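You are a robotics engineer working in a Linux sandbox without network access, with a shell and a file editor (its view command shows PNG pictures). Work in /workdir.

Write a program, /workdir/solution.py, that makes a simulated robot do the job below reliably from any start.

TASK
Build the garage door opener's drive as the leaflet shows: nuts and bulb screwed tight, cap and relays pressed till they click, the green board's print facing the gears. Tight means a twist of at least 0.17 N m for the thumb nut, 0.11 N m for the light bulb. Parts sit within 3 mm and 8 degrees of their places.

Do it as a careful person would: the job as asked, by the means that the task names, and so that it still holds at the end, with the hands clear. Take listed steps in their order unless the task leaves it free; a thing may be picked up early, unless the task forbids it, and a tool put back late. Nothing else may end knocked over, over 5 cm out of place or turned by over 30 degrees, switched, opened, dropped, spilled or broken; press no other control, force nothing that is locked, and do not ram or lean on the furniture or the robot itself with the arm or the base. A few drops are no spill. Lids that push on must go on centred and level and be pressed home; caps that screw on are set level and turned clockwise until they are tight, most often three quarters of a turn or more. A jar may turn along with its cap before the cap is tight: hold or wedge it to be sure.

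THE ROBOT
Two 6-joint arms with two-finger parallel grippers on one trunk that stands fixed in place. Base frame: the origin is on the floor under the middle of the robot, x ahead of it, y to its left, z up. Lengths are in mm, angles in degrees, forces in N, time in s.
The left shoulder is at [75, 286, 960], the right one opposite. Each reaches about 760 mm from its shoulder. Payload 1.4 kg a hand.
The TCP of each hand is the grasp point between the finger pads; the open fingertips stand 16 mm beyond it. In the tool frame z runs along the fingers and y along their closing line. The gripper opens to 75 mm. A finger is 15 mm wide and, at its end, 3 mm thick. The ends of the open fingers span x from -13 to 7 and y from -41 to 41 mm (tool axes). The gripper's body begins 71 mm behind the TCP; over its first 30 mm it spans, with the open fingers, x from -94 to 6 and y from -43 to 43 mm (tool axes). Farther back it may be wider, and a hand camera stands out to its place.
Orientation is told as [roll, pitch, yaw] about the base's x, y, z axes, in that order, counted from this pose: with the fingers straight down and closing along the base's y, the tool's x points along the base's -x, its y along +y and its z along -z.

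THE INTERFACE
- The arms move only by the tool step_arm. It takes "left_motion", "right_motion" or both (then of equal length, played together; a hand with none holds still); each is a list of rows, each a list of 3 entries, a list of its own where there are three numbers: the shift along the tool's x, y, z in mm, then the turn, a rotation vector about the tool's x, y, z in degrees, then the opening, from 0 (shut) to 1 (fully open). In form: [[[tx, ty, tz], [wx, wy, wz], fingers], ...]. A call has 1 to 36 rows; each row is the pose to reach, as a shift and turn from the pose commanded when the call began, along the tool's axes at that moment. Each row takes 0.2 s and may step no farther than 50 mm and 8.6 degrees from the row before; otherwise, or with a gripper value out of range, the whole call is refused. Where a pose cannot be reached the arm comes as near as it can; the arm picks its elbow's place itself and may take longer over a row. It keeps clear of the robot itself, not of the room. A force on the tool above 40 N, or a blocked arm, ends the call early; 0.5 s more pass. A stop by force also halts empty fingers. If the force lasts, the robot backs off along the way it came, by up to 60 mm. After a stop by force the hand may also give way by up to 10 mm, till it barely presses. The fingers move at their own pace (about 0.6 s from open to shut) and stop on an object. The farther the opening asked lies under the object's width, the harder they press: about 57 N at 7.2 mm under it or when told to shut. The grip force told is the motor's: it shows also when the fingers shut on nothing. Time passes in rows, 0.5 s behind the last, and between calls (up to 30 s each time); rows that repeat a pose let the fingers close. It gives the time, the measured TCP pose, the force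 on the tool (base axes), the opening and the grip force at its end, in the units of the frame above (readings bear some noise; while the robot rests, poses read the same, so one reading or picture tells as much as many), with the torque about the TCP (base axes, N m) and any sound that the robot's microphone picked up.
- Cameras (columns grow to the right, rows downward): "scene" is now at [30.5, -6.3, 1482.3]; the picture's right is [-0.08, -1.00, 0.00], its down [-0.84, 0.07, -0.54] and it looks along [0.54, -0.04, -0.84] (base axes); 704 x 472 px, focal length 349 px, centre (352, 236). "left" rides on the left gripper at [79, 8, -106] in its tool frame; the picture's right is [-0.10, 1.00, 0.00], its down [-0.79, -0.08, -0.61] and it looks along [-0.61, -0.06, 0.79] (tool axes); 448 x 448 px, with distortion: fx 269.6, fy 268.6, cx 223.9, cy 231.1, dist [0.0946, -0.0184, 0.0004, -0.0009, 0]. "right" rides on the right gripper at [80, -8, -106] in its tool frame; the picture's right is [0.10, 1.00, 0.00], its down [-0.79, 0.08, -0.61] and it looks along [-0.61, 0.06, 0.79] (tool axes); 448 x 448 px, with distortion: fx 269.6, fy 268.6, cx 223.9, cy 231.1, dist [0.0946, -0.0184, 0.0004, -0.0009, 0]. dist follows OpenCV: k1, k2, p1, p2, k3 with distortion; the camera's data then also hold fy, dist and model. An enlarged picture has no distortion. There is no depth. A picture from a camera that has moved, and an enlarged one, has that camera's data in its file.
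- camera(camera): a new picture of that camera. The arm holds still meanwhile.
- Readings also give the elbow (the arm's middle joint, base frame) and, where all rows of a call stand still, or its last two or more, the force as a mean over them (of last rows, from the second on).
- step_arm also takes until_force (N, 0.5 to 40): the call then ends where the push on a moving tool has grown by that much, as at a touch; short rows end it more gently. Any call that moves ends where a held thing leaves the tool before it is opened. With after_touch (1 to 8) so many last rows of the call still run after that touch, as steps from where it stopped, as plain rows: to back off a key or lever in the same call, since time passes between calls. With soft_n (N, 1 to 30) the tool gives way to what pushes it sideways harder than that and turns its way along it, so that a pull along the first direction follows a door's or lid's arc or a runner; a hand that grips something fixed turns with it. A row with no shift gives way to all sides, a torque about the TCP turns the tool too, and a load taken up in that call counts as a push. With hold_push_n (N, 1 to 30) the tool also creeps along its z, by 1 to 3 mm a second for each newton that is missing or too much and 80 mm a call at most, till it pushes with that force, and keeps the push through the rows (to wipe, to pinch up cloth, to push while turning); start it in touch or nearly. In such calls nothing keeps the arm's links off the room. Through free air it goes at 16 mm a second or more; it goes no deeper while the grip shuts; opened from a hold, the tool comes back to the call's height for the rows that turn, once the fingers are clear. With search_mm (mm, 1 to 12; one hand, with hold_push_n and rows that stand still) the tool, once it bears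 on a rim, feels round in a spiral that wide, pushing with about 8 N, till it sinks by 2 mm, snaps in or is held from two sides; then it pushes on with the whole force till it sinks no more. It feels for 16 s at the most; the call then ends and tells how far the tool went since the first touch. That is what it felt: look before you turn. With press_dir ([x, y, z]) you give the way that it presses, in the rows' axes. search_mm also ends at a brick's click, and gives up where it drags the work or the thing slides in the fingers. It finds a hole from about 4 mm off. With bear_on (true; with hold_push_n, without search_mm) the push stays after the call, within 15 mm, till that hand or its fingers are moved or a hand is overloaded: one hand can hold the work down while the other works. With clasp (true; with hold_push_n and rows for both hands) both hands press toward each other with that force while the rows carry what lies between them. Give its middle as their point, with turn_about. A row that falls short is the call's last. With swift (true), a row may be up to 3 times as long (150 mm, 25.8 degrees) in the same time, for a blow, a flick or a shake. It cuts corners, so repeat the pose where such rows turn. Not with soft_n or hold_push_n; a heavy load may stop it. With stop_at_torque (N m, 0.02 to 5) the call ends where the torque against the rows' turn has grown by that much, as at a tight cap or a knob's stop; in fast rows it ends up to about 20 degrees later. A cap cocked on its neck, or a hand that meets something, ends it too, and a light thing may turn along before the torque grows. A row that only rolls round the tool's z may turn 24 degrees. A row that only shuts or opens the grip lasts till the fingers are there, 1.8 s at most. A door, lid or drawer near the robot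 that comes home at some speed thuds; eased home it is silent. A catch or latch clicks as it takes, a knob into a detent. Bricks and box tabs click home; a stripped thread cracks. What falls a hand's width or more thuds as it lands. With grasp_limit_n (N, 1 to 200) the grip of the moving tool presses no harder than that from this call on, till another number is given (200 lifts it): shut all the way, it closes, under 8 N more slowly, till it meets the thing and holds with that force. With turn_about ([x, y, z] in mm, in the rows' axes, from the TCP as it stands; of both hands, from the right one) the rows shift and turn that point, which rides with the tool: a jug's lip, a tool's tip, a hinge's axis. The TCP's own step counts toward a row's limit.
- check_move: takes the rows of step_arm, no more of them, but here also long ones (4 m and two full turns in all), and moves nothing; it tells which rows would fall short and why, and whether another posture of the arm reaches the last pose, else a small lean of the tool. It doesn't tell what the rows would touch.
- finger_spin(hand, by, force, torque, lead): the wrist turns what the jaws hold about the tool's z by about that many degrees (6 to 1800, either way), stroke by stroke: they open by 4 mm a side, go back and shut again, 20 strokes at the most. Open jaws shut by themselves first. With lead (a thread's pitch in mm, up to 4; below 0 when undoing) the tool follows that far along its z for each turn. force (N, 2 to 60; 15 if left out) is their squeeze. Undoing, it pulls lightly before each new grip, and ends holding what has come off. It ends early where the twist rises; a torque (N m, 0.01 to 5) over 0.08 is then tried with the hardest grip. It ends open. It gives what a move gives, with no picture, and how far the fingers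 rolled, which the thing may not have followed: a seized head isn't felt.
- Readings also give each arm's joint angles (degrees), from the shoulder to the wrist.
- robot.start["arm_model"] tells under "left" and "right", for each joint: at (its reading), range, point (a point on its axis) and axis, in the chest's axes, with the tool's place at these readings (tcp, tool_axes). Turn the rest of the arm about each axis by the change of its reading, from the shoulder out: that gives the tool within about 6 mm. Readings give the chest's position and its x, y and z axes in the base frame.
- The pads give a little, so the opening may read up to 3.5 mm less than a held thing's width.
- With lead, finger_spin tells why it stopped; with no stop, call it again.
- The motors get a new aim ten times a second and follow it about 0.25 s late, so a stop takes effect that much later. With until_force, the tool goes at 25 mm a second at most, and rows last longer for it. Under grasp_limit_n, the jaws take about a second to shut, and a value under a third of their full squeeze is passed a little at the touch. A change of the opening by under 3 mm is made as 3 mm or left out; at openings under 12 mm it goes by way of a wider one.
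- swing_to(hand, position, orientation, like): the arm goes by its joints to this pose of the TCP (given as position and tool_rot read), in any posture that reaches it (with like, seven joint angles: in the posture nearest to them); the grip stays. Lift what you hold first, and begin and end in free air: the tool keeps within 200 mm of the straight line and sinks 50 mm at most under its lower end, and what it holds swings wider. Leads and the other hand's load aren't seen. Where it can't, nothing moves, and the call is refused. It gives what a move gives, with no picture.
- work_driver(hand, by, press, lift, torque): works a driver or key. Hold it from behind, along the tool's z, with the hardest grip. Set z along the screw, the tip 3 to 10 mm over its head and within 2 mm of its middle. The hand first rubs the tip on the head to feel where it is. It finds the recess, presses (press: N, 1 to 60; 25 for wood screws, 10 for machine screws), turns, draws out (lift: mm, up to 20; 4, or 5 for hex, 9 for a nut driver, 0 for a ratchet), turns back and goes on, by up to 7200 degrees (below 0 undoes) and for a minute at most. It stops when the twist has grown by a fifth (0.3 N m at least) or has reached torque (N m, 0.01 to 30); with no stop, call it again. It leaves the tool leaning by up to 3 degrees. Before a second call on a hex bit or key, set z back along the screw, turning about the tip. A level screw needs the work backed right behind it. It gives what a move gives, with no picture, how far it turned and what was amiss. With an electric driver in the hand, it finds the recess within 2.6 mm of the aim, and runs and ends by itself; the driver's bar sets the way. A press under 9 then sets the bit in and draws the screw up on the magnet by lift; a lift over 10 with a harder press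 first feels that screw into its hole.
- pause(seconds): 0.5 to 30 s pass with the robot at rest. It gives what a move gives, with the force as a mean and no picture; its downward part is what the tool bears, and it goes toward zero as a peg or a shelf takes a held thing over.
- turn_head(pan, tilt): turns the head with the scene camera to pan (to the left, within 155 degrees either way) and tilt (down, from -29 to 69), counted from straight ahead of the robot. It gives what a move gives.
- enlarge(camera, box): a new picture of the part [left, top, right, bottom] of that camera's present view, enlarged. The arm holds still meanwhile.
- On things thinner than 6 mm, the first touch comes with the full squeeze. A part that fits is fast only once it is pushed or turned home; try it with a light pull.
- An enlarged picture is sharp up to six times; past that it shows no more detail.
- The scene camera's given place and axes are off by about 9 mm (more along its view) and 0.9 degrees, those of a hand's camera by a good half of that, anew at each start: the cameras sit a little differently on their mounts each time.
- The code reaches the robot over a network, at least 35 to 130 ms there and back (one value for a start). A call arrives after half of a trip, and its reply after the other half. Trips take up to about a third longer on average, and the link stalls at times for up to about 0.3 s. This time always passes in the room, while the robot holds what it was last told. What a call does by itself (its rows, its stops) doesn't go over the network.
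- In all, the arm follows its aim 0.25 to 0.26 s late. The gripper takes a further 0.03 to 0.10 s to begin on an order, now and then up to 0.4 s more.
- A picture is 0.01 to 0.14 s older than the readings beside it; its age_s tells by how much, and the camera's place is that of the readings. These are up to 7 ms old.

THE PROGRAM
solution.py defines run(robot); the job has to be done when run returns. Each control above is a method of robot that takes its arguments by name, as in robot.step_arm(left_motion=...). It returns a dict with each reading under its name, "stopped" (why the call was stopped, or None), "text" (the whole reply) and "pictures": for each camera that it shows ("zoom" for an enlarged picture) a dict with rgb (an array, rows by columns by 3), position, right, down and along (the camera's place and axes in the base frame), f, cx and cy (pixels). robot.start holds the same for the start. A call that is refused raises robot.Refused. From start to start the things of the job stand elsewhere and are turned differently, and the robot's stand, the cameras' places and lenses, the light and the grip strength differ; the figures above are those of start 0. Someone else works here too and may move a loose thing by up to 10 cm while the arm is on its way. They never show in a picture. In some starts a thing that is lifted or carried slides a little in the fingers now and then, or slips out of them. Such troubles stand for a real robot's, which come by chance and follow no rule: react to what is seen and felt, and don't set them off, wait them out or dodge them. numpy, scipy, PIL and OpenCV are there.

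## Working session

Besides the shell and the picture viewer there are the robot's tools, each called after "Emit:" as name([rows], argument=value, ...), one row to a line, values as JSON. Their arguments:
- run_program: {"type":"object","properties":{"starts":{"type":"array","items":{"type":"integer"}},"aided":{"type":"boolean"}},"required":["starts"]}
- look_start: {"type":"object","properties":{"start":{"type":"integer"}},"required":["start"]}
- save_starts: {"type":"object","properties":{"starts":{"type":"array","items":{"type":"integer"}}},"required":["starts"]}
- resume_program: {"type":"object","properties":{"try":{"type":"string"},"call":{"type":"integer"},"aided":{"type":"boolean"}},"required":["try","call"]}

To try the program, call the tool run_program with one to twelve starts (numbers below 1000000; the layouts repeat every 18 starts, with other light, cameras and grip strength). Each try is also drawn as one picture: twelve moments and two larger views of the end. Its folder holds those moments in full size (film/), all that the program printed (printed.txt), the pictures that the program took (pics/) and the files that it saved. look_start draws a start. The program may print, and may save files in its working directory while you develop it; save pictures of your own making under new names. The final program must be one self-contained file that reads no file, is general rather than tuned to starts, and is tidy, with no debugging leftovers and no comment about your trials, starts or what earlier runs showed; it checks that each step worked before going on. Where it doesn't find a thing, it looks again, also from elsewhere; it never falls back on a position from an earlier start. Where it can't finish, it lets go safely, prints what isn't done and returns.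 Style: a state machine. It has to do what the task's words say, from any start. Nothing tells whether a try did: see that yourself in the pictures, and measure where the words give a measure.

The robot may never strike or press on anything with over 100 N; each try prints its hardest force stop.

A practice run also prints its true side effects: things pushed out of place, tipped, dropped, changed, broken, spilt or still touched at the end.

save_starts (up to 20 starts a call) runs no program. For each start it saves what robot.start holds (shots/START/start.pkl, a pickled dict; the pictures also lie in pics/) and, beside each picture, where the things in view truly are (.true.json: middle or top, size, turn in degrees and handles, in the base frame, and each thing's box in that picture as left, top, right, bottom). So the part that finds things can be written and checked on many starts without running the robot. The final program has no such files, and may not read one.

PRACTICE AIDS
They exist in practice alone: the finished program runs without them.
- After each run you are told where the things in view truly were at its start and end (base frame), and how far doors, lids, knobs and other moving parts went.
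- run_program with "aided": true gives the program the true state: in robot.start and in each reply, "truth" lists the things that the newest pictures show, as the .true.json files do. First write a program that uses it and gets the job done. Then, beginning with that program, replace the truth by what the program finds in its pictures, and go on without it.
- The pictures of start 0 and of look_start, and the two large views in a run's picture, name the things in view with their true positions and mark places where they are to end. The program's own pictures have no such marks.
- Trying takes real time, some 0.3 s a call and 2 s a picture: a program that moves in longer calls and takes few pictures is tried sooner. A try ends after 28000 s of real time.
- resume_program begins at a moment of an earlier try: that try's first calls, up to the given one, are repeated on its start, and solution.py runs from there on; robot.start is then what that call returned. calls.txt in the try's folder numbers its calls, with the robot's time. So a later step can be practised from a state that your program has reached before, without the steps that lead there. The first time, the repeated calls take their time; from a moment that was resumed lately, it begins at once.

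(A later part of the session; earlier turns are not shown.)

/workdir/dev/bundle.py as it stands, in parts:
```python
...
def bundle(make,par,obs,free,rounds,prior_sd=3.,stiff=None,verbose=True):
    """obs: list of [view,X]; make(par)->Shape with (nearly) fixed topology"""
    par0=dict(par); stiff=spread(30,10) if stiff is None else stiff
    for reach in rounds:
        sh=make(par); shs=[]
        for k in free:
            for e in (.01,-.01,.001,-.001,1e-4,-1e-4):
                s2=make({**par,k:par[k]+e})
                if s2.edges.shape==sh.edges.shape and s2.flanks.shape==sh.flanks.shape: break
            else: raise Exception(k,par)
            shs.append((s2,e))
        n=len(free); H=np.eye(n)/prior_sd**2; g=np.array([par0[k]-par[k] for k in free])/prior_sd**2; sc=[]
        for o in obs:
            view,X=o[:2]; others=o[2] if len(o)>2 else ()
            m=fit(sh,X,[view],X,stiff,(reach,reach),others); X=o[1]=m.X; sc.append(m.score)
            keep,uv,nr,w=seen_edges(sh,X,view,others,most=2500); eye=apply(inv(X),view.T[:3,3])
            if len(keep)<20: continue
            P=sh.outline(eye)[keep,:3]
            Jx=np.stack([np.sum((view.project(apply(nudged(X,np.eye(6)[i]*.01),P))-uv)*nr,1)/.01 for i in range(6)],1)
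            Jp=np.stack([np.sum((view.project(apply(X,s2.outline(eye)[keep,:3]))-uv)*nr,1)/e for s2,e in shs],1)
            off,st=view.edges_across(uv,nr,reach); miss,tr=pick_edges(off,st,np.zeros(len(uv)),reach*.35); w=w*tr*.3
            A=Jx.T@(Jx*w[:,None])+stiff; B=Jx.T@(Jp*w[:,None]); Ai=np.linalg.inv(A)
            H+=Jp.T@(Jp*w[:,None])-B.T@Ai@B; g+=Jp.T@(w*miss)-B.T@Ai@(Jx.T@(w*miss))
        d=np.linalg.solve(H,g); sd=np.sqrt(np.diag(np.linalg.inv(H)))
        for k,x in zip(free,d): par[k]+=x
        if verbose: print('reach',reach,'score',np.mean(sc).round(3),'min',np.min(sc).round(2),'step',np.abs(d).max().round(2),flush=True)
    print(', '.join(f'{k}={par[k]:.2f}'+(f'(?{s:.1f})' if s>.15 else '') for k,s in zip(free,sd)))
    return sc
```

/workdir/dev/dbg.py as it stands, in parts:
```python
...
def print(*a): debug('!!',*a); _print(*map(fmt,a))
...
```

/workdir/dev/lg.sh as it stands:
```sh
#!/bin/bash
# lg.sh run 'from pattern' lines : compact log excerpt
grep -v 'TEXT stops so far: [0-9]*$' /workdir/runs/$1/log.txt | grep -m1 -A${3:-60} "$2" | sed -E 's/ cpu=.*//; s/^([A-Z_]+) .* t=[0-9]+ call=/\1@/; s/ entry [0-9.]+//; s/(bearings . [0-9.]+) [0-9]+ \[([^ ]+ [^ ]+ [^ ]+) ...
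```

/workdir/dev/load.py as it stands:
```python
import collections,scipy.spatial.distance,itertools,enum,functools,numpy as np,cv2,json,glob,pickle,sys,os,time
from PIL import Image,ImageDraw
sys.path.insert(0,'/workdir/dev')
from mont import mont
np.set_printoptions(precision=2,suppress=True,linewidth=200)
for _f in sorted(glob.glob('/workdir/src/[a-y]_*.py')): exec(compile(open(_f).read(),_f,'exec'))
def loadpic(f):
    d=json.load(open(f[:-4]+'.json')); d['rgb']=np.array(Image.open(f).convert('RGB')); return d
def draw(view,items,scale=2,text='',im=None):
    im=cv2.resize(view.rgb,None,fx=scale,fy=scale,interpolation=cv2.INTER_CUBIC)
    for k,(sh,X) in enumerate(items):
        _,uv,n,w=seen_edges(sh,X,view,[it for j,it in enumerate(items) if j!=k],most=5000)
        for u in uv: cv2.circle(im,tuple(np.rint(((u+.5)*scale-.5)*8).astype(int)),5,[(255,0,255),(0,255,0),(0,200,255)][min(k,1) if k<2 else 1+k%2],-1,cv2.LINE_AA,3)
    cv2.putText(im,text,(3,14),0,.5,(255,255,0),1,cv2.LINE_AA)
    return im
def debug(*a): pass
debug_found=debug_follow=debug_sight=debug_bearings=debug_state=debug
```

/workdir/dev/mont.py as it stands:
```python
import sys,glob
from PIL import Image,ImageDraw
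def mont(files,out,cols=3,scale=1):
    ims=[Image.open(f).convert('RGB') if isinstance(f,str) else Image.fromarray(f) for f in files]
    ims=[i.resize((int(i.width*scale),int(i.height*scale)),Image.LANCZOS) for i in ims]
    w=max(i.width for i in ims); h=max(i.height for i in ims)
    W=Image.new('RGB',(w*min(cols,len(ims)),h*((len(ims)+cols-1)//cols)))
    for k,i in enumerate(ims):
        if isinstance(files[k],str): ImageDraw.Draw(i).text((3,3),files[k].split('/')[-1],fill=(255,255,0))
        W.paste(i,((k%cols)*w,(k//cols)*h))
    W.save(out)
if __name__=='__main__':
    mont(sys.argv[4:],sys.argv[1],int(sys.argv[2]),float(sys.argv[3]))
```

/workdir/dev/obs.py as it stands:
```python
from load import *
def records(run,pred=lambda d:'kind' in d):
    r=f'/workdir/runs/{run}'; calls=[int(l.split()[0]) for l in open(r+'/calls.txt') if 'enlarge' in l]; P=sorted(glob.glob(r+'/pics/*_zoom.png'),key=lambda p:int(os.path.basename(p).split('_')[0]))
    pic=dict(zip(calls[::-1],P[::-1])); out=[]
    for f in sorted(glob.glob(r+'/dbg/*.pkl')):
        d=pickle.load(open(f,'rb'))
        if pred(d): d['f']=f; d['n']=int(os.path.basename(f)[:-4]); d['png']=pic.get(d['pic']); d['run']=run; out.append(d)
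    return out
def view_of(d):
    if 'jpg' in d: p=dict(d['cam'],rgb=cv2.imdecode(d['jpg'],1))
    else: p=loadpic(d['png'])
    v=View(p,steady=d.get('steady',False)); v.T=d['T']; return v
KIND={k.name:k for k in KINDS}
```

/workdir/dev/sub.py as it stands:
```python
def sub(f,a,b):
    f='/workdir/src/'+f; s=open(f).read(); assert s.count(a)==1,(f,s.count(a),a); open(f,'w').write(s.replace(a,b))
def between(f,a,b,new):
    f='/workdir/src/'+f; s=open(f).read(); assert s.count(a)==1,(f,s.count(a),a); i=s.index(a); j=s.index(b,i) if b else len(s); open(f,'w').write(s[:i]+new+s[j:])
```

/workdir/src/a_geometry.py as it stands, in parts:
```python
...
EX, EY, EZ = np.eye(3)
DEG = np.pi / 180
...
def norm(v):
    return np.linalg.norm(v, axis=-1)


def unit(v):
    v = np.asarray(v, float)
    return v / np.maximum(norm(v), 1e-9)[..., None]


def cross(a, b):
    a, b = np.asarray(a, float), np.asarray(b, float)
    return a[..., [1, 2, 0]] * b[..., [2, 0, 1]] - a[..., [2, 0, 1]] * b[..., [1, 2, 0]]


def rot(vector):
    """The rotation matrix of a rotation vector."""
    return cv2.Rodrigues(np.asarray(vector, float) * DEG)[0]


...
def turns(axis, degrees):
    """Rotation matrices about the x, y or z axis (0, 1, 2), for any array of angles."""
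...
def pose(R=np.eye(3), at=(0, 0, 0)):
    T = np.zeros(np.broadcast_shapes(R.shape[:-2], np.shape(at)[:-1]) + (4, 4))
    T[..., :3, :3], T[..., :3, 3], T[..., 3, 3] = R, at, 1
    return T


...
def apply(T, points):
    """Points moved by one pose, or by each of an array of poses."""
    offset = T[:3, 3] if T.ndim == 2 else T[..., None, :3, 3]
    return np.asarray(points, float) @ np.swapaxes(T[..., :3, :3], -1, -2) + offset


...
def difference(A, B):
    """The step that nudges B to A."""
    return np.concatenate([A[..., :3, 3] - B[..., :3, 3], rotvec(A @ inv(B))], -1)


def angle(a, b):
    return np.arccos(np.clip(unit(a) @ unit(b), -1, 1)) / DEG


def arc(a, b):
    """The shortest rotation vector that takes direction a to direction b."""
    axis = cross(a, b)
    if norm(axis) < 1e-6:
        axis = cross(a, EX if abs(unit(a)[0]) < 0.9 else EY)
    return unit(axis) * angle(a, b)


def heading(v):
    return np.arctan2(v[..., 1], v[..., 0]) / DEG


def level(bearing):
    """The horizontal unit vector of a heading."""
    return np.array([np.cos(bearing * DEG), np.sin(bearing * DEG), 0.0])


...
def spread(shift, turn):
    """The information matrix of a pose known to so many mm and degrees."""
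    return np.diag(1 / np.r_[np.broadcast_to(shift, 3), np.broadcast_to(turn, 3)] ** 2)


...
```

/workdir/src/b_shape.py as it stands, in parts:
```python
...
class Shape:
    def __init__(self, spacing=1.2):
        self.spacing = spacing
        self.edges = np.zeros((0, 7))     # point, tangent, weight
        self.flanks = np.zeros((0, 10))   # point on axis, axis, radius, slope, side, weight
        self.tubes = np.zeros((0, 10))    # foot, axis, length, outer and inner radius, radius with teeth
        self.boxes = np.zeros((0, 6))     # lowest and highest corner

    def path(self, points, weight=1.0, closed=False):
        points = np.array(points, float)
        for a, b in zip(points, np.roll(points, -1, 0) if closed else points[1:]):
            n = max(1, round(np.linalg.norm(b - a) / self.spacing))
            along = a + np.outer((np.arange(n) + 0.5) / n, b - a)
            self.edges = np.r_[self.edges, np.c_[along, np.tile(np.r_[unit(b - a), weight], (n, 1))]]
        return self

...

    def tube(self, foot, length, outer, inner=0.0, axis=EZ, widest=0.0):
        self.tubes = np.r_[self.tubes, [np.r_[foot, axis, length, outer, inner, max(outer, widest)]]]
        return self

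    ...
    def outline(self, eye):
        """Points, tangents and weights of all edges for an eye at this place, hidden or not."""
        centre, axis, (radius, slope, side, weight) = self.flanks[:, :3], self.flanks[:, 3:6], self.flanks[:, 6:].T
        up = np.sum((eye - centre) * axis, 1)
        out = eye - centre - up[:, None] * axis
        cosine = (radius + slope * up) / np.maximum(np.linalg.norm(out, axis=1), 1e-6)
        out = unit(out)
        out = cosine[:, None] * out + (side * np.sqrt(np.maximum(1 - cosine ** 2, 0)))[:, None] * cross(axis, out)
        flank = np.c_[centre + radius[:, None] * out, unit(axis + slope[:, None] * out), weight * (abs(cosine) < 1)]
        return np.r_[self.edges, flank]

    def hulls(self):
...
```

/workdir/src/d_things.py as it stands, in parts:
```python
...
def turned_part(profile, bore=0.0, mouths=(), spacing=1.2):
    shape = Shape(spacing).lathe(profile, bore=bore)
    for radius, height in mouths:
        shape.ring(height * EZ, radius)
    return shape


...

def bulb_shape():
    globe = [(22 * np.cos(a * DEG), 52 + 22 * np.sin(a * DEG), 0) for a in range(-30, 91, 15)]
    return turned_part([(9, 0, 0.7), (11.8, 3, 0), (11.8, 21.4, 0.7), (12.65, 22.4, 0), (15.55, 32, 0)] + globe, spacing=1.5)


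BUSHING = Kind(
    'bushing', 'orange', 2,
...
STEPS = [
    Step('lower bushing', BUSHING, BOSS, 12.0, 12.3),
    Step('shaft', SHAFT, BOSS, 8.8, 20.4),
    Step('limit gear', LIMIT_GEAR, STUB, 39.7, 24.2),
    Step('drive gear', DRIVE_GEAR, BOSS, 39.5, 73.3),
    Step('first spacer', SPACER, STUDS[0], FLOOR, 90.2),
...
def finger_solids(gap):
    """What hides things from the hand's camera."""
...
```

```bash
cd /workdir; dev/lg.sh 012_start109 'LOCATE first relay' 175 | cut -c1-900
```

```text
LOCATE@973 | chassis 0.73 [0.01 -0.06 -0.00 0.00 0.00 0.03] 
STUDY@976 | #180 sight r 0.64 186 [-0.5 -1.2 -0.5] turn 4.00 | label [2.0 3.4 8.8 13.0] 
APPROACH@979 | #181 sight r 0.76 149 [-3.8 -2.3 -0.6] turn 3.50 | pick right 16.93 lean -90 width 26 40 seat 1000.50 tilt 91.65 [457.5 -233.2 764.2] | #182 sight r 0.66 150 [-0.5 1.7 -0.8] turn 0.80 
GRASP@985 | reached [0.8 -0.6 1.2] | closed 25.00 26 [0.9 -0.4 1.1] 
INSPECT@990 | #183 sight r 0.72 133 [-0.2 -1.6 -2.4] turn 0.60 | seat cost 1007.65 0.00 held [-9.8 -0.6 10.3] [1.00 0.01 0.00] 
HANDOVER@991 | #184 sight r 0.71 134 [-0.65 0.19 0.40] turn 4.40 | #185 sight l 0.63 145 [-5.8 -0.1 5.8] turn 0.40 | #186 sight l 0.54 117 [0.2 0.2 1.3] turn 1.80 | reached [-1.0 -0.0 0.4] | closed 20.00 20 [-1.2 0.1 0.5] 
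INSPECT@1005 | #187 sight l 0.71 179 [3.3 -2.0 0.5] turn 4.30 | seat cost 0.02 0.00 held [-2.3 1.5 34.6] [0.06 -0.05 -1.00] 
CARRY@1006 | #188 bearings l 0.76 [1.7 0.7 -0.9] | #189 sight l 0.72 160 [-0.39 -0.06 0.84] turn 0.00 
INSERT@1009 | #190 bearings l 0.78 [-0.8 -1.7 -0.0] | aligned 0 [0.3 -0.0 12.4] | lowered 0 [0.3 -0.9 3.3] 
PRESS@1013 | press 7 [-0.0 -0.1 2.6]  [-2.3, 2.1, 5.4] | press 12 [-0.5 -0.1 1.7]  [1.2, 0.2, 10.8] | TEXT heard: snap | press 17 [-1.1 -0.1 0.1] heard: snap [-1.8, 0.9, 14.8] | press 22 [-1.0 0.7 -0.5] heard: snap [2.2, -1.4, 21.4] | press 27 [-2.6 1.1 -1.9] heard: snap [0.0, -0.4, 25.0] | press 32 [-3.8 2.0 -3.8] heard: snap [0.5, -0.2, 28.9] 
RELEASE@1019 
VERIFY@1022 | #191 bearings l 0.75 [0.39 -0.20 -0.74] | #192 sight l 0.77 163 [-1.1 0.1 3.2] turn 0.40 | verify 0.77 [-0.2 -0.9 3.2] [1.1 3.2 0.7] | #193 bearings l 0.70 [1.2 1.1 -1.6] | #194 sight l 0.89 152 [-0.1 0.8 1.8] turn 1.70 | verify 0.89 [-0.4 -0.2 1.8] [0.8 1.8 1.8] 
NEXT@1029 
LOCATE@1029 | chassis 0.73 [-0.09 -0.06 -0.00 0.00 0.00 0.02] 
STUDY@1033 | #195 sight r 0.68 156 [-0.5 1.9 -1.6] turn 2.80 | label [1.0 4.7 9.0 20.4] 
APPROACH@1036 | #196 sight r 0.71 149 [-2.0 -0.8 0.9] turn 2.30 | pick right 16.18 lean -90 width 26 40 seat 1000.50 tilt 91.17 [447.5 -132.7 764.8] | #197 sight r 0.66 149 [0.8 -0.8 -1.0] turn 0.30 
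GRASP@1042 | reached [-0.2 0.1 1.9] | closed 25.00 26 [-0.8 0.2 2.3] 
INSPECT@1047 | #198 sight r 0.75 134 [1.6 0.6 -1.7] turn 0.60 | seat cost 1007.61 0.00 held [-8.2 -0.6 8.4] [1.00 0.00 -0.00] 
HANDOVER@1048 | #199 sight r 0.71 136 [-0.56 0.20 0.35] turn 4.30 | #200 sight l 0.59 153 [-5.5 1.8 5.0] turn 0.60 | #201 sight l 0.64 159 [0.19 0.49 -0.16] turn 2.30 | reached [0.66 -0.09 0.23] | closed 19.30 20 [0.31 0.13 0.35] 
INSPECT@1062 | #202 sight l 0.73 161 [4.0 -1.8 0.8] turn 4.40 | seat cost 0.36 0.00 held [-4.7 1.3 34.9] [0.06 -0.05 -1.00] 
CARRY@1063 | #203 bearings l 0.76 [1.3 0.6 -1.4] | #204 sight l 0.73 161 [0.18 -0.00 -0.44] turn 0.20 
INSERT@1066 | #205 bearings l 0.76 [0.26 0.67 -0.52] | aligned 0 [0.6 -0.0 12.2] | lowered 0 [1.7 0.1 4.5] | lowered 0 [1.3 -0.5 1.8] 
PRESS@1070 | press 7 [1.0 0.8 0.7]  [-2.0, 1.0, 6.3] | press 12 [1.2 1.3 -0.3]  [-2.2, 2.2, 10.0] | TEXT heard: snap | press 17 [0.8 2.0 -1.8] heard: snap [-2.4, 2.3, 14.1] | press 22 [0.4 2.4 -2.2] heard: snap [-0.9, 0.9, 20.0] | press 27 [-0.2 2.7 -3.4] heard: snap [-0.5, -0.2, 25.2] | press 32 [-2.1 4.3 -6.2] heard: snap [2.5, -2.0, 29.0] 
RELEASE@1076 
VERIFY@1080 | #206 bearings l 0.76 [-0.50 -0.80 -0.81] | #207 sight l 0.74 163 [-1.2 0.2 3.3] turn 0.40 | verify 0.74 [-0.3 -1.1 3.3] [1.3 3.3 0.4] | #208 bearings l 0.67 [-1.2 -0.8 -1.4] | #209 sight l 0.70 132 [-0.31 -0.99 0.26] turn 2.30 | verify 0.70 [1.5 -0.7 0.3] [1.0 0.3 2.5] 
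NEXT@1087 
LOCATE@1087 | chassis 0.72 [0.01 -0.06 0.00 0.00 0.00 0.02] 
STUDY@1091 | #210 sight r 0.61 125 [-4.7 -0.2 -0.8] turn 0.90 
APPROACH@1094 | #211 sight r 0.60 99 [1.8 -4.1 -0.3] turn 0.90 | pick right 12.85 lean 120 width 44.00 58.00 seat 1000.00 tilt 80.54 [646.9 -229.1 765.2] | #212 sight r 0.47 112 [-0.12 -0.27 -0.98] turn 1.40 
GRASP@1100 | reached [4.6 2.2 3.3] | closed 42.50 44.00 [3.9 1.4 3.6] 
INSPECT@1105 | #213 sight r 0.52 113 [-1.0 -0.7 0.1] turn 0.80 | seat cost 1011.55 0.00 held [41.9 0.5 -20.8] [-0.87 -0.02 0.48] 
HANDOVER@1106 | #214 sight r 0.52 109 [0.5 -0.2 -1.4] turn 1.90 | #215 sight l 0.65 49 [-1.9 13.1 6.4] turn 3.80 | #216 sight l 0.62 52 [0.3 -1.3 -0.3] turn 1.50 | reached [-0.26 0.69 0.79] | closed 43.60 44.00 [-0.17 -0.00 0.91] 
INSPECT@1121 | #217 sight l 0.57 84 [-0.87 0.12 -0.53] turn 1.00 | seat cost 0.10 0.00 held [10.1 -0.0 59.5] [-0.19 0.00 -0.98] 
CARRY@1122 | #218 bearings l 0.76 [0.2 -2.0 1.5] | #219 sight l 0.61 84 [-0.7 0.7 1.0] turn 2.10 
INSERT@1125 | #220 bearings l 0.73 [0.3 2.1 -0.7] | aligned 0 [-0.1 0.4 24.6] | lowered 0 [-1.5 2.9 19.8] | lowered 1 [-1.6 2.8 14.8] | lag l [-0.0 -1.1 -1.7 3.1 0.6 -0.2] | lowered 0 [-1.6 2.6 13.7] 
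START_THREAD@1131 | started -35.00 [-0.5 4.9 13.2] [13.4 -1.5 -1.9 0.3 3.4 0.0] 
RELEASE@1132 
VERIFY@1135 | #221 bearings l 0.75 [0.9 -1.3 0.7] | #222 sight l 0.67 77 [1.9 2.7 1.8] turn 2.30 | verify 0.67 [-3.3 3.4 15.1] [3.3 15.0 2.3] | #223 bearings l 0.73 [0.7 -1.5 0.5] | #224 sight l 0.57 93 [-4.6 0.3 1.1] turn 3.90 | verify 0.57 [-0.4 -7.0 14.4] [4.6 14.3 3.9] | #225 bearings l 0.79 [0.1 1.1 -0.4] | #226 sight l 0.65 93 [-2.5 -3.8 0.9] turn 3.50 | verify 0.65 [5.7 -3.6 14.2] [4.5 14.1 3.5] | !! bulb: the part does not sit in its place 
RECOVER@1146 
LOCATE@1146 | gone thumb nut 0.33 | chassis 0.69 [-0.35 0.08 -0.00 0.00 0.00 0.19] | found bulb [1.1 0.0] [534.6 251.1 781.5] | found thumb nut [0.64 0.57 0.18 0.12 0.08 0.69 0.66 0.85 0.64 0.00] [610.8 -262.0 750.6] 
STUDY@1155 | #227 sight l 0.77 56 [15.5 -2.5 6.0] turn 78.20 
APPROACH@1158 | #228 sight l 0.71 24 [0.7 1.8 -0.5] turn 3.30 | pick left 4.14 lean -30 width 44.00 58.00 seat 1.73 tilt 81.33 [550.9 250.5 824.0] | #229 sight l 0.00 0 turn 0.00 | !! bulb: the part is no longer where it was 
RECOVER@1165 
LOCATE@1167 | chassis 0.68 [-0.36 0.08 -0.00 0.00 0.00 0.19] 
STUDY@1171 | #230 sight l 0.67 68 [1.3 -0.3 -0.6] turn 13.60 
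APPROACH@1174 | #231 sight l 0.75 20 [-2.3 1.1 -0.8] turn 4.90 | pick left 3.52 lean 0 width 44.00 58.00 seat 0.00 tilt 73.32 [549.9 251.3 822.5] | #232 sight l 0.66 20 [-2.7 -2.9 -1.6] turn 2.60 
GRASP@1180 | lag l [-0.6 -1.6 -0.2 -5.9 1.0 0.0] | !! bulb: the left arm has fallen short 
RECOVER@1183 
LOCATE@1184 | chassis 0.68 [-0.35 0.08 -0.00 0.00 0.00 0.19] 
STUDY@1188 | lag l [-0.1 0.8 -1.1 0.6 -0.3 0.0] | #233 sight l 0.77 60 [5.1 6.3 0.5] turn 19.10 
APPROACH@1191 
```

```bash
cd /workdir/dev; python mont.py /tmp/a.png 4 0.9 ../runs/012_start116/dbg/0{31,36,38,40}.jpg ../runs/012_start109/dbg/{217,222,224,227}.jpg
```

```text
(no output)
```

View /tmp/a.png

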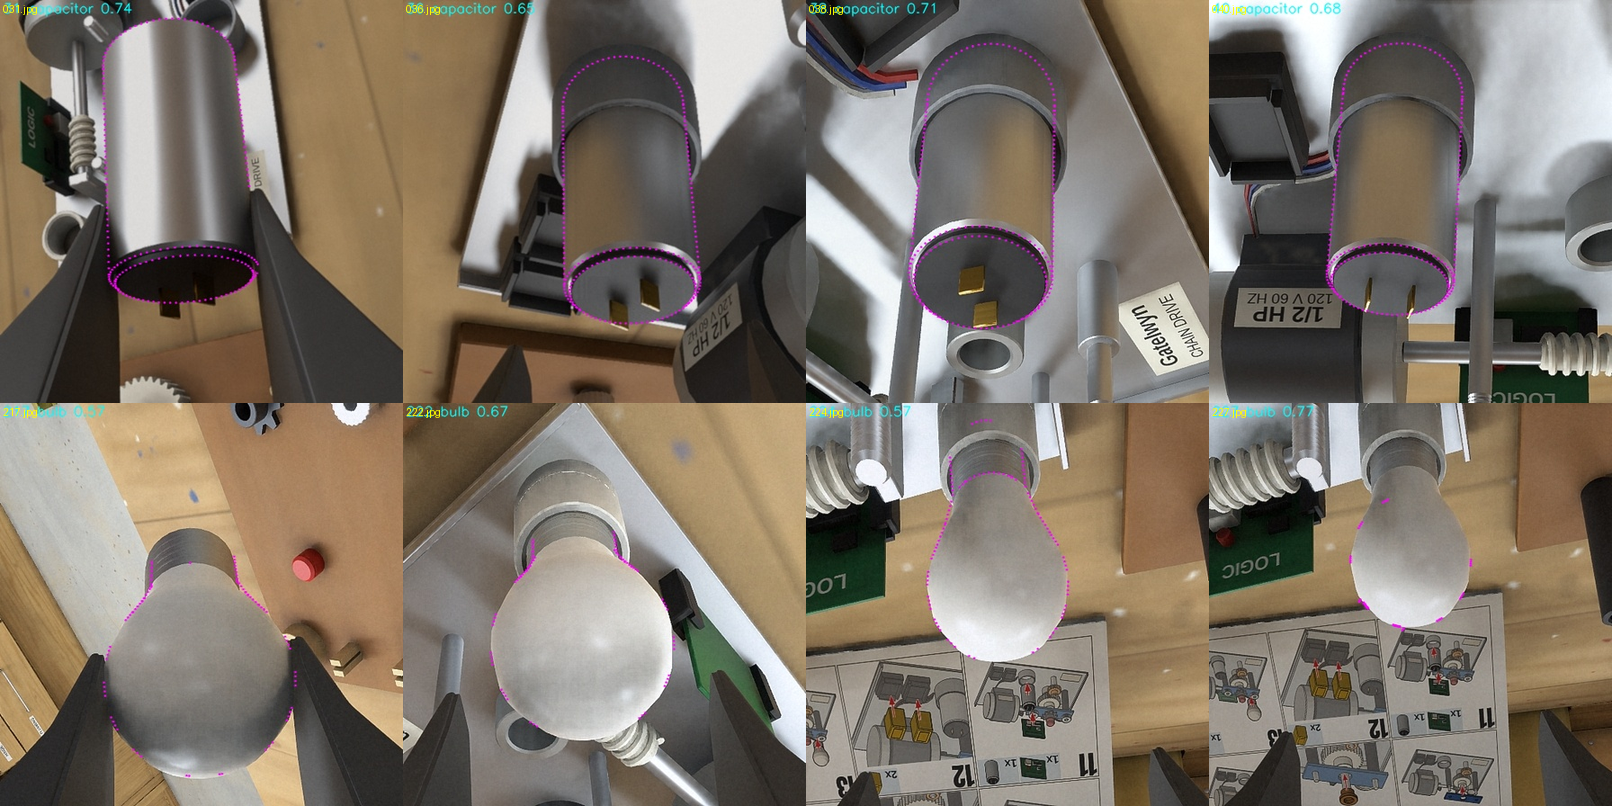

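```bash
cd /workdir/dev; export OMP_NUM_THREADS=1; python - <<'EOF'
from sub import *
sub('b_shape.py','''        self.boxes = np.zeros((0, 6))     # lowest and highest corner
''','''        self.boxes = np.zeros((0, 6))     # lowest and highest corner
        self.globe = None                 # centre, radius, and the height where it begins
''')
sub('b_shape.py','''    def tube(self, foot''','''    def ball(self, height, radius, lowest):
        """A globe on the z axis, above the given latitude."""
        latitudes = np.linspace(lowest, 88, 9) * DEG
        profile = np.c_[radius * np.cos(latitudes), height + radius * np.sin(latitudes)]
        for (r0, h0), (r1, h1) in zip(profile, profile[1:]):
            self.tube(h0 * EZ, h1 - h0, min(r0, r1), widest=max(r0, r1))
        self.globe = height * EZ, radius, profile[0, 1]
        return self

    def tube(self, foot''')
sub('b_shape.py','''        return np.r_[self.edges, flank]
''','''        if self.globe is None:
            return np.r_[self.edges, flank]
        centre, radius, lowest = self.globe
        toward, sine = unit(eye - centre), min(1.0, radius / norm(eye - centre))
        out = level(np.arange(0, 360, 4.0)) @ rot(arc(EZ, toward)).T
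        rim = centre + radius * (sine * toward + np.sqrt(1 - sine ** 2) * out)
        return np.r_[self.edges, flank, np.c_[rim, cross(toward, out), rim[:, 2] > lowest]]
''')
sub('a_geometry.py','''    return np.array([np.cos(bearing * DEG), np.sin(bearing * DEG), 0.0])''','''    return turns(2, bearing)[..., 0]''')
between('d_things.py','def bulb_shape():','BUSHING = Kind','''def bulb_shape():
    neck = [(9, 0, 0.7), (11.8, 3, 0), (11.8, 21.4, 0.7), (12.65, 22.4, 0), (15.55, 32, 0), (19.05, 41, 0)]
    return turned_part(neck, spacing=1.5).ball(52, 22, -30)


''')
EOF
cat > seen.py <<'EOF'
from obs import *
import re
STEP={s.name:s for s in STEPS}
def verifies(run):
    "sightings made in VERIFY, with the seat's pose in the same frame"
    recs={d['n']:d for d in records(run)}; out=[]; st=None; last=None
    for l in open(f'/workdir/runs/{run}/log.txt'):
        m=re.match(r'([A-Z_]+) (.*) t=',l)
        if m: st=m.groups()
        m=re.match(r'\s+#(\d+) sight',l)
        if m: last=int(m.group(1))
        m=re.match(r'\s+verify ([\d.]+) \[(.*?)\]',l)
        if m and last in recs and st[1] in STEP:
            d=recs[last]; d['step']=STEP[st[1]]; d['off']=np.array(m.group(2).split(),float); out.append(d)
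    return out
def chassis_of(run):
    import pickle
    class U(pickle.Unpickler):
        def persistent_load(s,p): return None
        def find_class(s,m,n): return type(n,(),{}) if m=='prog' else super().find_class(m,n)
    fs=sorted(glob.glob(f'/workdir/runs/{run}/st/*.pkl'),key=lambda f:int(os.path.basename(f)[:-4]))
    return [(int(os.path.basename(f)[:-4]),U(open(f,'rb')).load()[0]['world'].chassis.X) for f in fs]
def with_seat(run):
    C=chassis_of(run); V=verifies(run)
    for d in V: d['C']=[X for n,X in C if n<=d['pic']][-1]; d['seat']=d['C']@d['step'].seat
    return V
if __name__=='__main__':
    D=collections.defaultdict(list)
    for run in sys.argv[1:]:
        for d in with_seat(run):
            k=d['step'].kind; eye=d['T'][:3,3]; m=apply(d['X'],k.middle); m0=apply(d['seat'],k.middle); ray=m-eye
            t=(m0-eye)[:2]@ray[:2]/(ray[:2]@ray[:2]); p=eye+t*ray
            if d['score']>.42 and norm(m-m0)<20: D[d['step'].name].append((100*(t-1),p[2]-m0[2],norm((p-m0)[:2])))
    for n,v in D.items(): print(f'{n:16s} n={len(v):2d} size error % median {np.median(v,0)[0]:5.1f} sd {np.std(v,0)[0]:.1f} | height {np.median(v,0)[1]:5.1f} sd {np.std(v,0)[1]:.1f} | aside {np.median(v,0)[2]:.1f}')
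EOF
python seen.py 012_start3 012_start13 012_start109 012_start116
```

```text
Traceback (most recent call last):
  File "/workdir/dev/seen.py", line 30, in <module>
    for d in with_seat(run):
             ~~~~~~~~~^^^^^
  File "/workdir/dev/seen.py", line 24, in with_seat
    C=chassis_of(run); V=verifies(run)
  File "/workdir/dev/seen.py", line 22, in chassis_of
    return [(int(os.path.basename(f)[:-4]),U(open(f,'rb')).load()[0]['world'].chassis.X) for f in fs]
                                           ~~~~~~~~~~~~~~~~~~~~^^
TypeError: Pick() takes no arguments
```

```bash
cd /workdir/dev; export OMP_NUM_THREADS=1; sed -i "s/type(n,(),{}) if/type(n,(),{'__new__':lambda c,*a:object.__new__(c)}) if/" seen.py; python seen.py 012_start3 012_start13 012_start109 012_start116; cd ..; dev/lg.sh 012_start116 'LOCATE first relay' 100 | cut -c1-700
```

```text
lower bushing    n= 2 size error % median   0.0 sd 0.2 | height   0.7 sd 0.1 | aside 0.0
shaft            n= 2 size error % median   0.9 sd 0.0 | height  -0.2 sd 0.1 | aside 0.8
limit gear       n= 2 size error % median   0.3 sd 0.2 | height  -0.3 sd 0.3 | aside 0.3
drive gear       n= 2 size error % median   0.6 sd 0.7 | height  -0.3 sd 1.1 | aside 0.8
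first spacer     n=18 size error % median  -2.7 sd 0.5 | height   0.8 sd 1.5 | aside 0.4
board            n= 3 size error % median   0.8 sd 1.3 | height  -0.2 sd 0.2 | aside 0.7
first relay      n= 8 size error % median   1.5 sd 2.5 | height   1.5 sd 2.9 | aside 0.1
second relay     n= 6 size error % median   1.0 sd 6.3 | height   1.8 sd 9.4 | aside 0.2
bulb             n= 6 size error % median   3.4 sd 0.3 | height  10.2 sd 0.1 | aside 0.3
capacitor        n=12 size error % median   2.7 sd 0.4 | height   1.7 sd 0.4 | aside 0.3

LOCATE@982 | gone capacitor 0.97 | chassis 0.76 [-0.04 -0.02 0.00 -0.00 -0.00 0.00] 
STUDY@985 | #192 sight r 0.68 186 [3.0 3.6 -5.5] turn 2.60 | label [0.36 0.46 0.47 0.48] 
APPROACH@988 | #193 sight r 0.70 150 [-4.8 -1.2 2.7] turn 5.90 | pick right 18.68 lean -80 width 26 40 seat 1006.72 tilt 93.18 [389.1 -352.9 780.3] | #194 sight r 0.73 187 [0.29 0.40 0.50] turn 1.10 
GRASP@994 | reached [0.1 -1.4 0.6] | closed 25.00 26 [-0.1 -1.2 0.7] 
INSPECT@999 | #195 sight r 0.72 134 [-1.5 -3.3 -4.2] turn 1.10 | seat cost 1006.10 0.00 held [-9.8 0.2 14.6] [0.98 -0.01 -0.19] 
HANDOVER@1000 | #196 sight r 0.72 135 [0.02 0.12 -0.01] turn 0.30 | lag l [-0.1 -1.2 0.0 -0.1 -0.6 0.0] | #197 sight l 0.78 119 [-3.1 -3.6 2.2] turn 3.80 | #198 sight l 0.74 120 [2.0 1.5 -1.3] turn 0.40 | reached [-0.23 -0.33 -0.23] | closed 19.00 20 [-0.34 -0.35 0.18] 
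INSPECT@1014 | #199 sight l 0.73 138 [3.8 -2.2 -5.5] turn 1.00 | seat cost 1.24 0.00 held [10.5 0.2 32.5] [-0.63 0.01 -0.78] 
CARRY@1015 | #200 bearings l 0.74 [-1.3 0.4 -1.7] | #201 sight l 0.71 137 [-2.6 0.5 1.4] turn 3.30 
INSERT@1018 | #202 bearings l 0.71 [2.3 2.0 -0.4] | aligned 0 [-0.2 -0.3 12.5] | lowered 0 [1.6 1.4 3.3] 
PRESS@1024 | press 7 [-0.6 0.5 1.7]  [1.0, -3.6, 6.8] | press 12 [-0.3 1.5 -0.2]  [-0.9, 0.7, 12.6] | TEXT heard: snap | press 17 [-1.3 2.3 -2.2] heard: snap [-3.7, 5.2, 17.0] | press 22 [-1.7 4.0 -4.8] heard: snap [-3.2, 2.2, 23.1] | TEXT stops so far: 1 / stopped in row 5 (left hand): the arm was blocked; the commanded pose is now the measured one | !! first relay: the left arm was stopped: stopped in row 5 (left hand): the arm was blocked; the commanded pose is now the measure 
RECOVER@1029 | lag l [-0.3 1.7 2.2 -4.1 -0.7 -0.1] 
INSPECT@1032 | #203 sight l 0.79 134 [-1.6 -0.1 3.6] turn 11.00 | seat cost 5.87 0.00 held [13.0 0.3 23.4] [-0.80 0.00 -0.60] 
CARRY@1033 | lag l [-0.6 2.1 -0.4 -0.2 -2.7 0.8] | #204 bearings l 0.69 [1.1 -0.5 -0.9] | #205 sight l 0.59 92 [1.4 0.2 5.0] turn 1.30 
INSPECT@1037 | #206 sight l 0.65 124 [0.09 -0.01 0.32] turn 1.20 | seat cost 56.72 0.00 held [7.6 0.8 21.6] [-0.78 -0.01 -0.63] 
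CARRY@1038 | TEXT heard: pop / stops so far: 1 | #207 bearings l 0.69 [-0.16 0.34 -0.48] | #208 sight l 0.39 80 [-3.6 1.5 3.5] turn 7.00 | #209 sight l 0.73 144 [-3.4 0.1 -10.4] turn 4.20 
INSPECT@1041 | #210 sight l 0.77 144 [-0.15 0.00 0.02] turn 0.00 | seat cost 2.51 0.00 held [18.5 0.6 24.6] [-0.82 -0.01 -0.57] 
CARRY@1042 | #211 bearings l 0.70 [0.59 -0.05 -0.20] | #212 sight l 0.71 143 [2.3 -0.3 -0.0] turn 0.20 
INSERT@1045 | #213 bearings l 0.70 [0.35 0.23 0.78] | aligned 0 [-0.3 -0.4 12.0] [-0.00 0.00 0.00] | lowered 0 [0.4 -2.3 7.4] | lowered 1 [-0.2 -2.2 6.9] | lowered 2 [-0.3 -1.4 6.8] | lowered 3 [-1.3 -1.9 6.3] | lag l [-0.0 -0.2 1.2 -1.3 -0.1 -0.1] | #214 bearings l 0.70 [-0.56 -0.66 0.20] | #215 sight l 0.72 143 [-0.13 -0.01 -0.01] turn 0.20 | aligned 1 [-0.5 -2.6 13.5] [-0.3 -1.5 0.0] | lowered 0 [1.3 -1.9 7.8] | lowered 1 [-0.8 -2.2 6.9] | lowered 2 [-1.8 -2.9 6.6] | lowered 3 [-0.2 -2.4 6.6] | #216 bearings l 0.70 [-2.0 -1.8 -0.8] | #217 sight l 0.75 143 [-0.21 -0.02 0.01] turn 0.20 | aligned 2 [1.0 -3.3 16.6] [1.2 0.8 0.0] | lowered 0 [1.3 0.8 6.2] | lowered 0 [2.7 -2.1 5.0] | lowered 1
PRESS@1087 | press 7 [-0.8 1.6 -0.3]  [-0.6, 0.0, 6.5] | press 12 [-1.6 1.7 -1.8]  [-3.2, 3.3, 11.6] | press 17 [-1.5 2.1 -3.2]  [-3.0, 1.7, 17.4] | press 22 [-2.8 3.4 -5.2]  [-6.5, 4.6, 24.9] | TEXT stops so far: 2 / stopped in row 5 (left hand): the arm was blocked; the commanded pose is now the measured one | !! first relay: the left arm was stopped: stopped in row 5 (left hand): the arm was blocked; the commanded pose is now the measure 
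RECOVER@1092 
INSPECT@1094 
```

```bash
cd /workdir/dev; export OMP_NUM_THREADS=1; python - <<'EOF'
s=open('bundle.py').read()
s=s.replace("m=fit(sh,X,[view],X,stiff,(reach,reach),others)","prior,stiff=o[3:5] if len(o)>3 else (X,stiff0)\n            m=fit(sh,X,[view],prior,stiff,(reach,reach),others)")
s=s.replace("stiff=spread(30,10) if stiff is None else stiff","stiff0=spread(30,10) if stiff is None else stiff")
s=s.replace("Ai@(Jx.T@(w*miss))","Ai@(Jx.T@(w*miss)+stiff@difference(prior,X))")
open('bundle.py','w').write(s)
EOF
cat > dims2.py <<'EOF'
from seen import *
from bundle import bundle
def P(**k): return k
tp=turned_part
M={
'spacer':(P(r=7.95,b=4.4,H=70),lambda p:tp([(p['r'],0,1),(p['r'],p['H'],1)],4.4,[(p['b'],0),(p['b'],p['H'])]),'r b H'),
'capacitor':(P(R=17.4,h=58.9,r=16.1,H=60.4),lambda p:tp([(p['R'],0,1),(p['R'],p['h'],.7),(p['r'],p['h']+.01,0),(p['r'],p['H'],1)]),'R h r H'),
'relay':(P(a=10,b=13,H=30),lambda p:Shape().box((-p['a'],-p['b'],0),(p['a'],p['b'],p['H'])),'a b H'),
'bulb':(P(r0=9.3,h0=3,r=12.2,h1=22,r2=13,r3=16,c=53,R=22.6),lambda p:tp([(p['r0'],0,.7),(p['r'],p['h0'],.4),(p['r'],p['h1'],.7),(p['r2'],p['h1']+1,0),(p['r3'],32,0),(p['R']*.866,p['c']-p['R']/2,0)],spacing=1.5).ball(p['c'],p['R'],-30),'r0 h0 r h1 r2 r3 c R'),
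}
if __name__=='__main__':
  runs=[r for r in sys.argv[1:] if 'start' in r]; V=sum((with_seat(r) for r in runs),[]); R=sum((records(r) for r in runs),[]); ims=[]
  for k in [a for a in sys.argv[1:] if 'start' not in a]:
    par,make,free=M[k]; kind=KIND[k]
    A=[d for d in V if d['kind']==k and d['score']>.45 and norm((d['X']-d['seat'])[:2,3])<7 and angle(d['X'][:3,2],EZ)<5][:12]
    L=[d for d in R if d['kind']==k and d['score']>.52 and (d['held'] or k!='bulb')]; L=L[::max(1,len(L)//12)]
    obs=[[view_of(d),d['X'],[(finger_solids(d['gap']),d['tool'])]] for d in L]
    for d in A:
        pr=pose(turns(2,heading(d['X'][:3,0])),np.r_[d['seat'][:2,3],d['X'][2,3]]); obs.append([view_of(d),d['X'],[(finger_solids(d['gap']),d['tool']),(CHASSIS,d['C'])],pr,spread((.3,.3,20),(1,1,10))])
    print(k,len(L),len(A),end=': '); sc=bundle(make,par,obs,free.split(),(12,10,7,7,5,5,4,3,3),verbose=False); print('   ',np.median(sc).round(2),'foot',np.array([apply(inv(d['C']),o[1][:3,3])[2] for o,d in zip(obs[len(L):],A)]).round(1))
    if k=='bulb': ims+=[draw(o[0],[(make(par),o[1])],1) for o in obs[:len(L)][:4]+obs[-1:]]
  if ims: mont(ims,'/tmp/m.png',5,.7)
EOF
python dims2.py 012_start3 012_start13 012_start109 012_start116 spacer capacitor relay bulb; cd ..; dev/lg.sh 012_start116 'LOCATE bulb' 45 | cut -c1-600; dev/lg.sh 012_start3 'LOCATE lower' 42 | cut -c1-500
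```

```text
spacer 13 12: r=7.93, b=4.41, H=69.69
    0.87 foot [7.3 7.3 6.7 7.5 7.  7.4 7.1 7.4 7.1 8.7 7.2 7.1]
capacitor 13 12: R=17.54, h=58.21(?0.2), r=16.08, H=59.85(?0.2)
    0.75 foot [8.4 7.8 8.4 7.4 7.7 8.5 8.3 7.6 8.1 8.2 7.6 8.5]
relay 14 12: a=9.98, b=12.79, H=29.54
    0.74 foot [15.4 15.5 15.5 14.7 18.8 21.2 15.3 15.7 15.4 17.6 16.4 17.2]
bulb 9 5: r0=9.63, h0=3.73(?0.2), r=13.20, h1=21.90(?0.2), r2=13.16, r3=15.86, c=53.07(?0.2), R=22.50
    0.7 foot [25.6 24.6 25.  25.6 24.4]

LOCATE@1444 | chassis 0.75 [-0.42 0.26 0.00 -0.00 -0.00 -0.23] 
STUDY@1448 | lag r [0.0 0.8 -1.6 0.8 0.3 -0.1] | #305 sight r 0.61 82 [-6.5 3.0 7.1] turn 2.30 
APPROACH@1452 | #306 sight r 0.65 84 [-0.2 -4.6 0.7] turn 0.90 | pick right 1.65 lean 30 width 44.00 58.00 seat 1.20 tilt 2.74 [573.7 -434.9 810.6] | #307 sight r 0.58 85 [-0.0 1.4 -1.6] turn 1.60 
GRASP@1458 | reached [2.7 0.2 0.9] | closed 43.20 44.00 [3.1 0.1 1.0] 
INSPECT@1464 | #308 sight r 0.48 111 [1.4 0.7 -0.9] turn 2.50 | #309 sight r 0.48 109 [0.16 0.13 -0.50] turn 4.20 | seat cost 3.41 0.00 held [20.0 1.4 55.3] [-0.47 -0.03 -0.88] 
CARRY@1465 | #310 bearings r 0.75 [-1.6 -0.9 -0.3] | #311 sight r 0.56 108 [-1.4 -0.6 0.4] turn 3.50 
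INSERT@1468 | lag r [-0.1 -1.8 3.6 -2.1 -0.1 0.0] | #312 bearings r 0.70 [0.1 -2.1 -0.2] | aligned 0 [-3.4 -3.1 15.6] | lag r [-0.0 -0.4 -1.6 2.8 -0.0 -0.0] | lowered 0 [-4.2 -2.7 14.1] | lag r [-0.0 2.7 -3.2 0.7 0.1 -0.0] | lag r [0.0 0.5 -2.9 1.7 0.0 0.1] | #313 bearings r 0.74 [-1.7 -1.1 -1.6] | #314 sight r 0.56 105 [0.17 0.62 0.28] turn 1.70 | aligned 1 [0.9 1.8 34.9] [-1.4 -0.4 0.0] | !! bulb: the right arm cannot reach that far 
RECOVER@1482 | !! bulb: the right arm cannot reach that far 
RECOVER@1483 | !! bulb: the right arm cannot reach that far 
RECOVER@1484 | !! bulb: the right arm cannot reach that far 
RECOVER@1485 | !! bulb: the right arm cannot reach that far 
RECOVER@1486 | !! bulb: the right arm cannot reach that far 
RECOVER@1487 | !! bulb: the right arm cannot reach that far 
RECOVER@1488 | !! bulb: the right arm cannot reach that far 
RECOVER@1489 

LOCATE@50 | chassis 0.77 [0.01 0.01 -0.00 0.00 0.00 0.01] 
STUDY@53 | #9 sight l 0.85 210 [-2.7 -0.9 -1.6] turn 0.50 
APPROACH@56 | #10 sight l 0.86 201 [0.2 1.6 -0.1] turn 0.20 | pick left 6.33 lean 20 width 26 40 seat 5.96 tilt 0.53 [423.4 179.7 745.1] | #11 sight l 0.86 210 [0.00 -0.15 -0.02] turn 0.10 
GRASP@62 | reached [0.3 -1.1 0.1] | closed 24.60 26 [0.42 -0.77 0.30] 
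INSPECT@66 | #12 sight l 0.82 198 [0.33 -0.14 -0.42] turn 0.30 | seat cost 6.38 0.00 held [4.3 0.1 24.3] [-0.34 -0.00 -0.94] 
CARRY@67 | #13 bearings l 0.73 [1.0 0.3 0.1] | #14 sight l 0.86 198 [0.11 -0.02 -0.08] turn 0.00 
INSERT@70 | #15 bearings l 0.72 [-0.7 -1.2 -0.6] | aligned 0 [0.9 -0.8 17.7] | lowered 0 [-0.8 -0.7 7.1] | lowered 0 [-0.0 0.1 4.1] | lowered 1 [-1.4 -1.9 3.8] | lowered 2 [-0.5 -1.4 3.9] | lowered 3 [-0.4 0.2 3.5] 
RELEASE@80 
VERIFY@83 | #16 bearings l 0.72 [-0.22 -0.51 -0.27] | #17 sight l 0.85 154 [0.20 -0.00 0.64] turn 0.30 | verify 0.85 [0.01 0.15 0.64] [0.20 0.64 0.33] 
NEXT@86 
LOCATE@86 | gone plate 0.42 | gone limit gear 0.94 | gone drive gear 0.38 | gone spacer 0.70 | gone spacer 0.75 | gone shaft 0.63 | chassis 0.21 [-6.2 -1.9 -0.0 0.0 0.0 -0.3] | chassis 0.76 [0.01 -0.06 -0.00 -0.03 0.02 0.02] | chassis 0.76 [0.02 0.00 -0.00 -0.00 0.00 0.00] | found plate [1.4 0.0] [522.1 299.3 745.9] | found limit gear [1.1 0.0] [418.8 247.0 736.6] 
```

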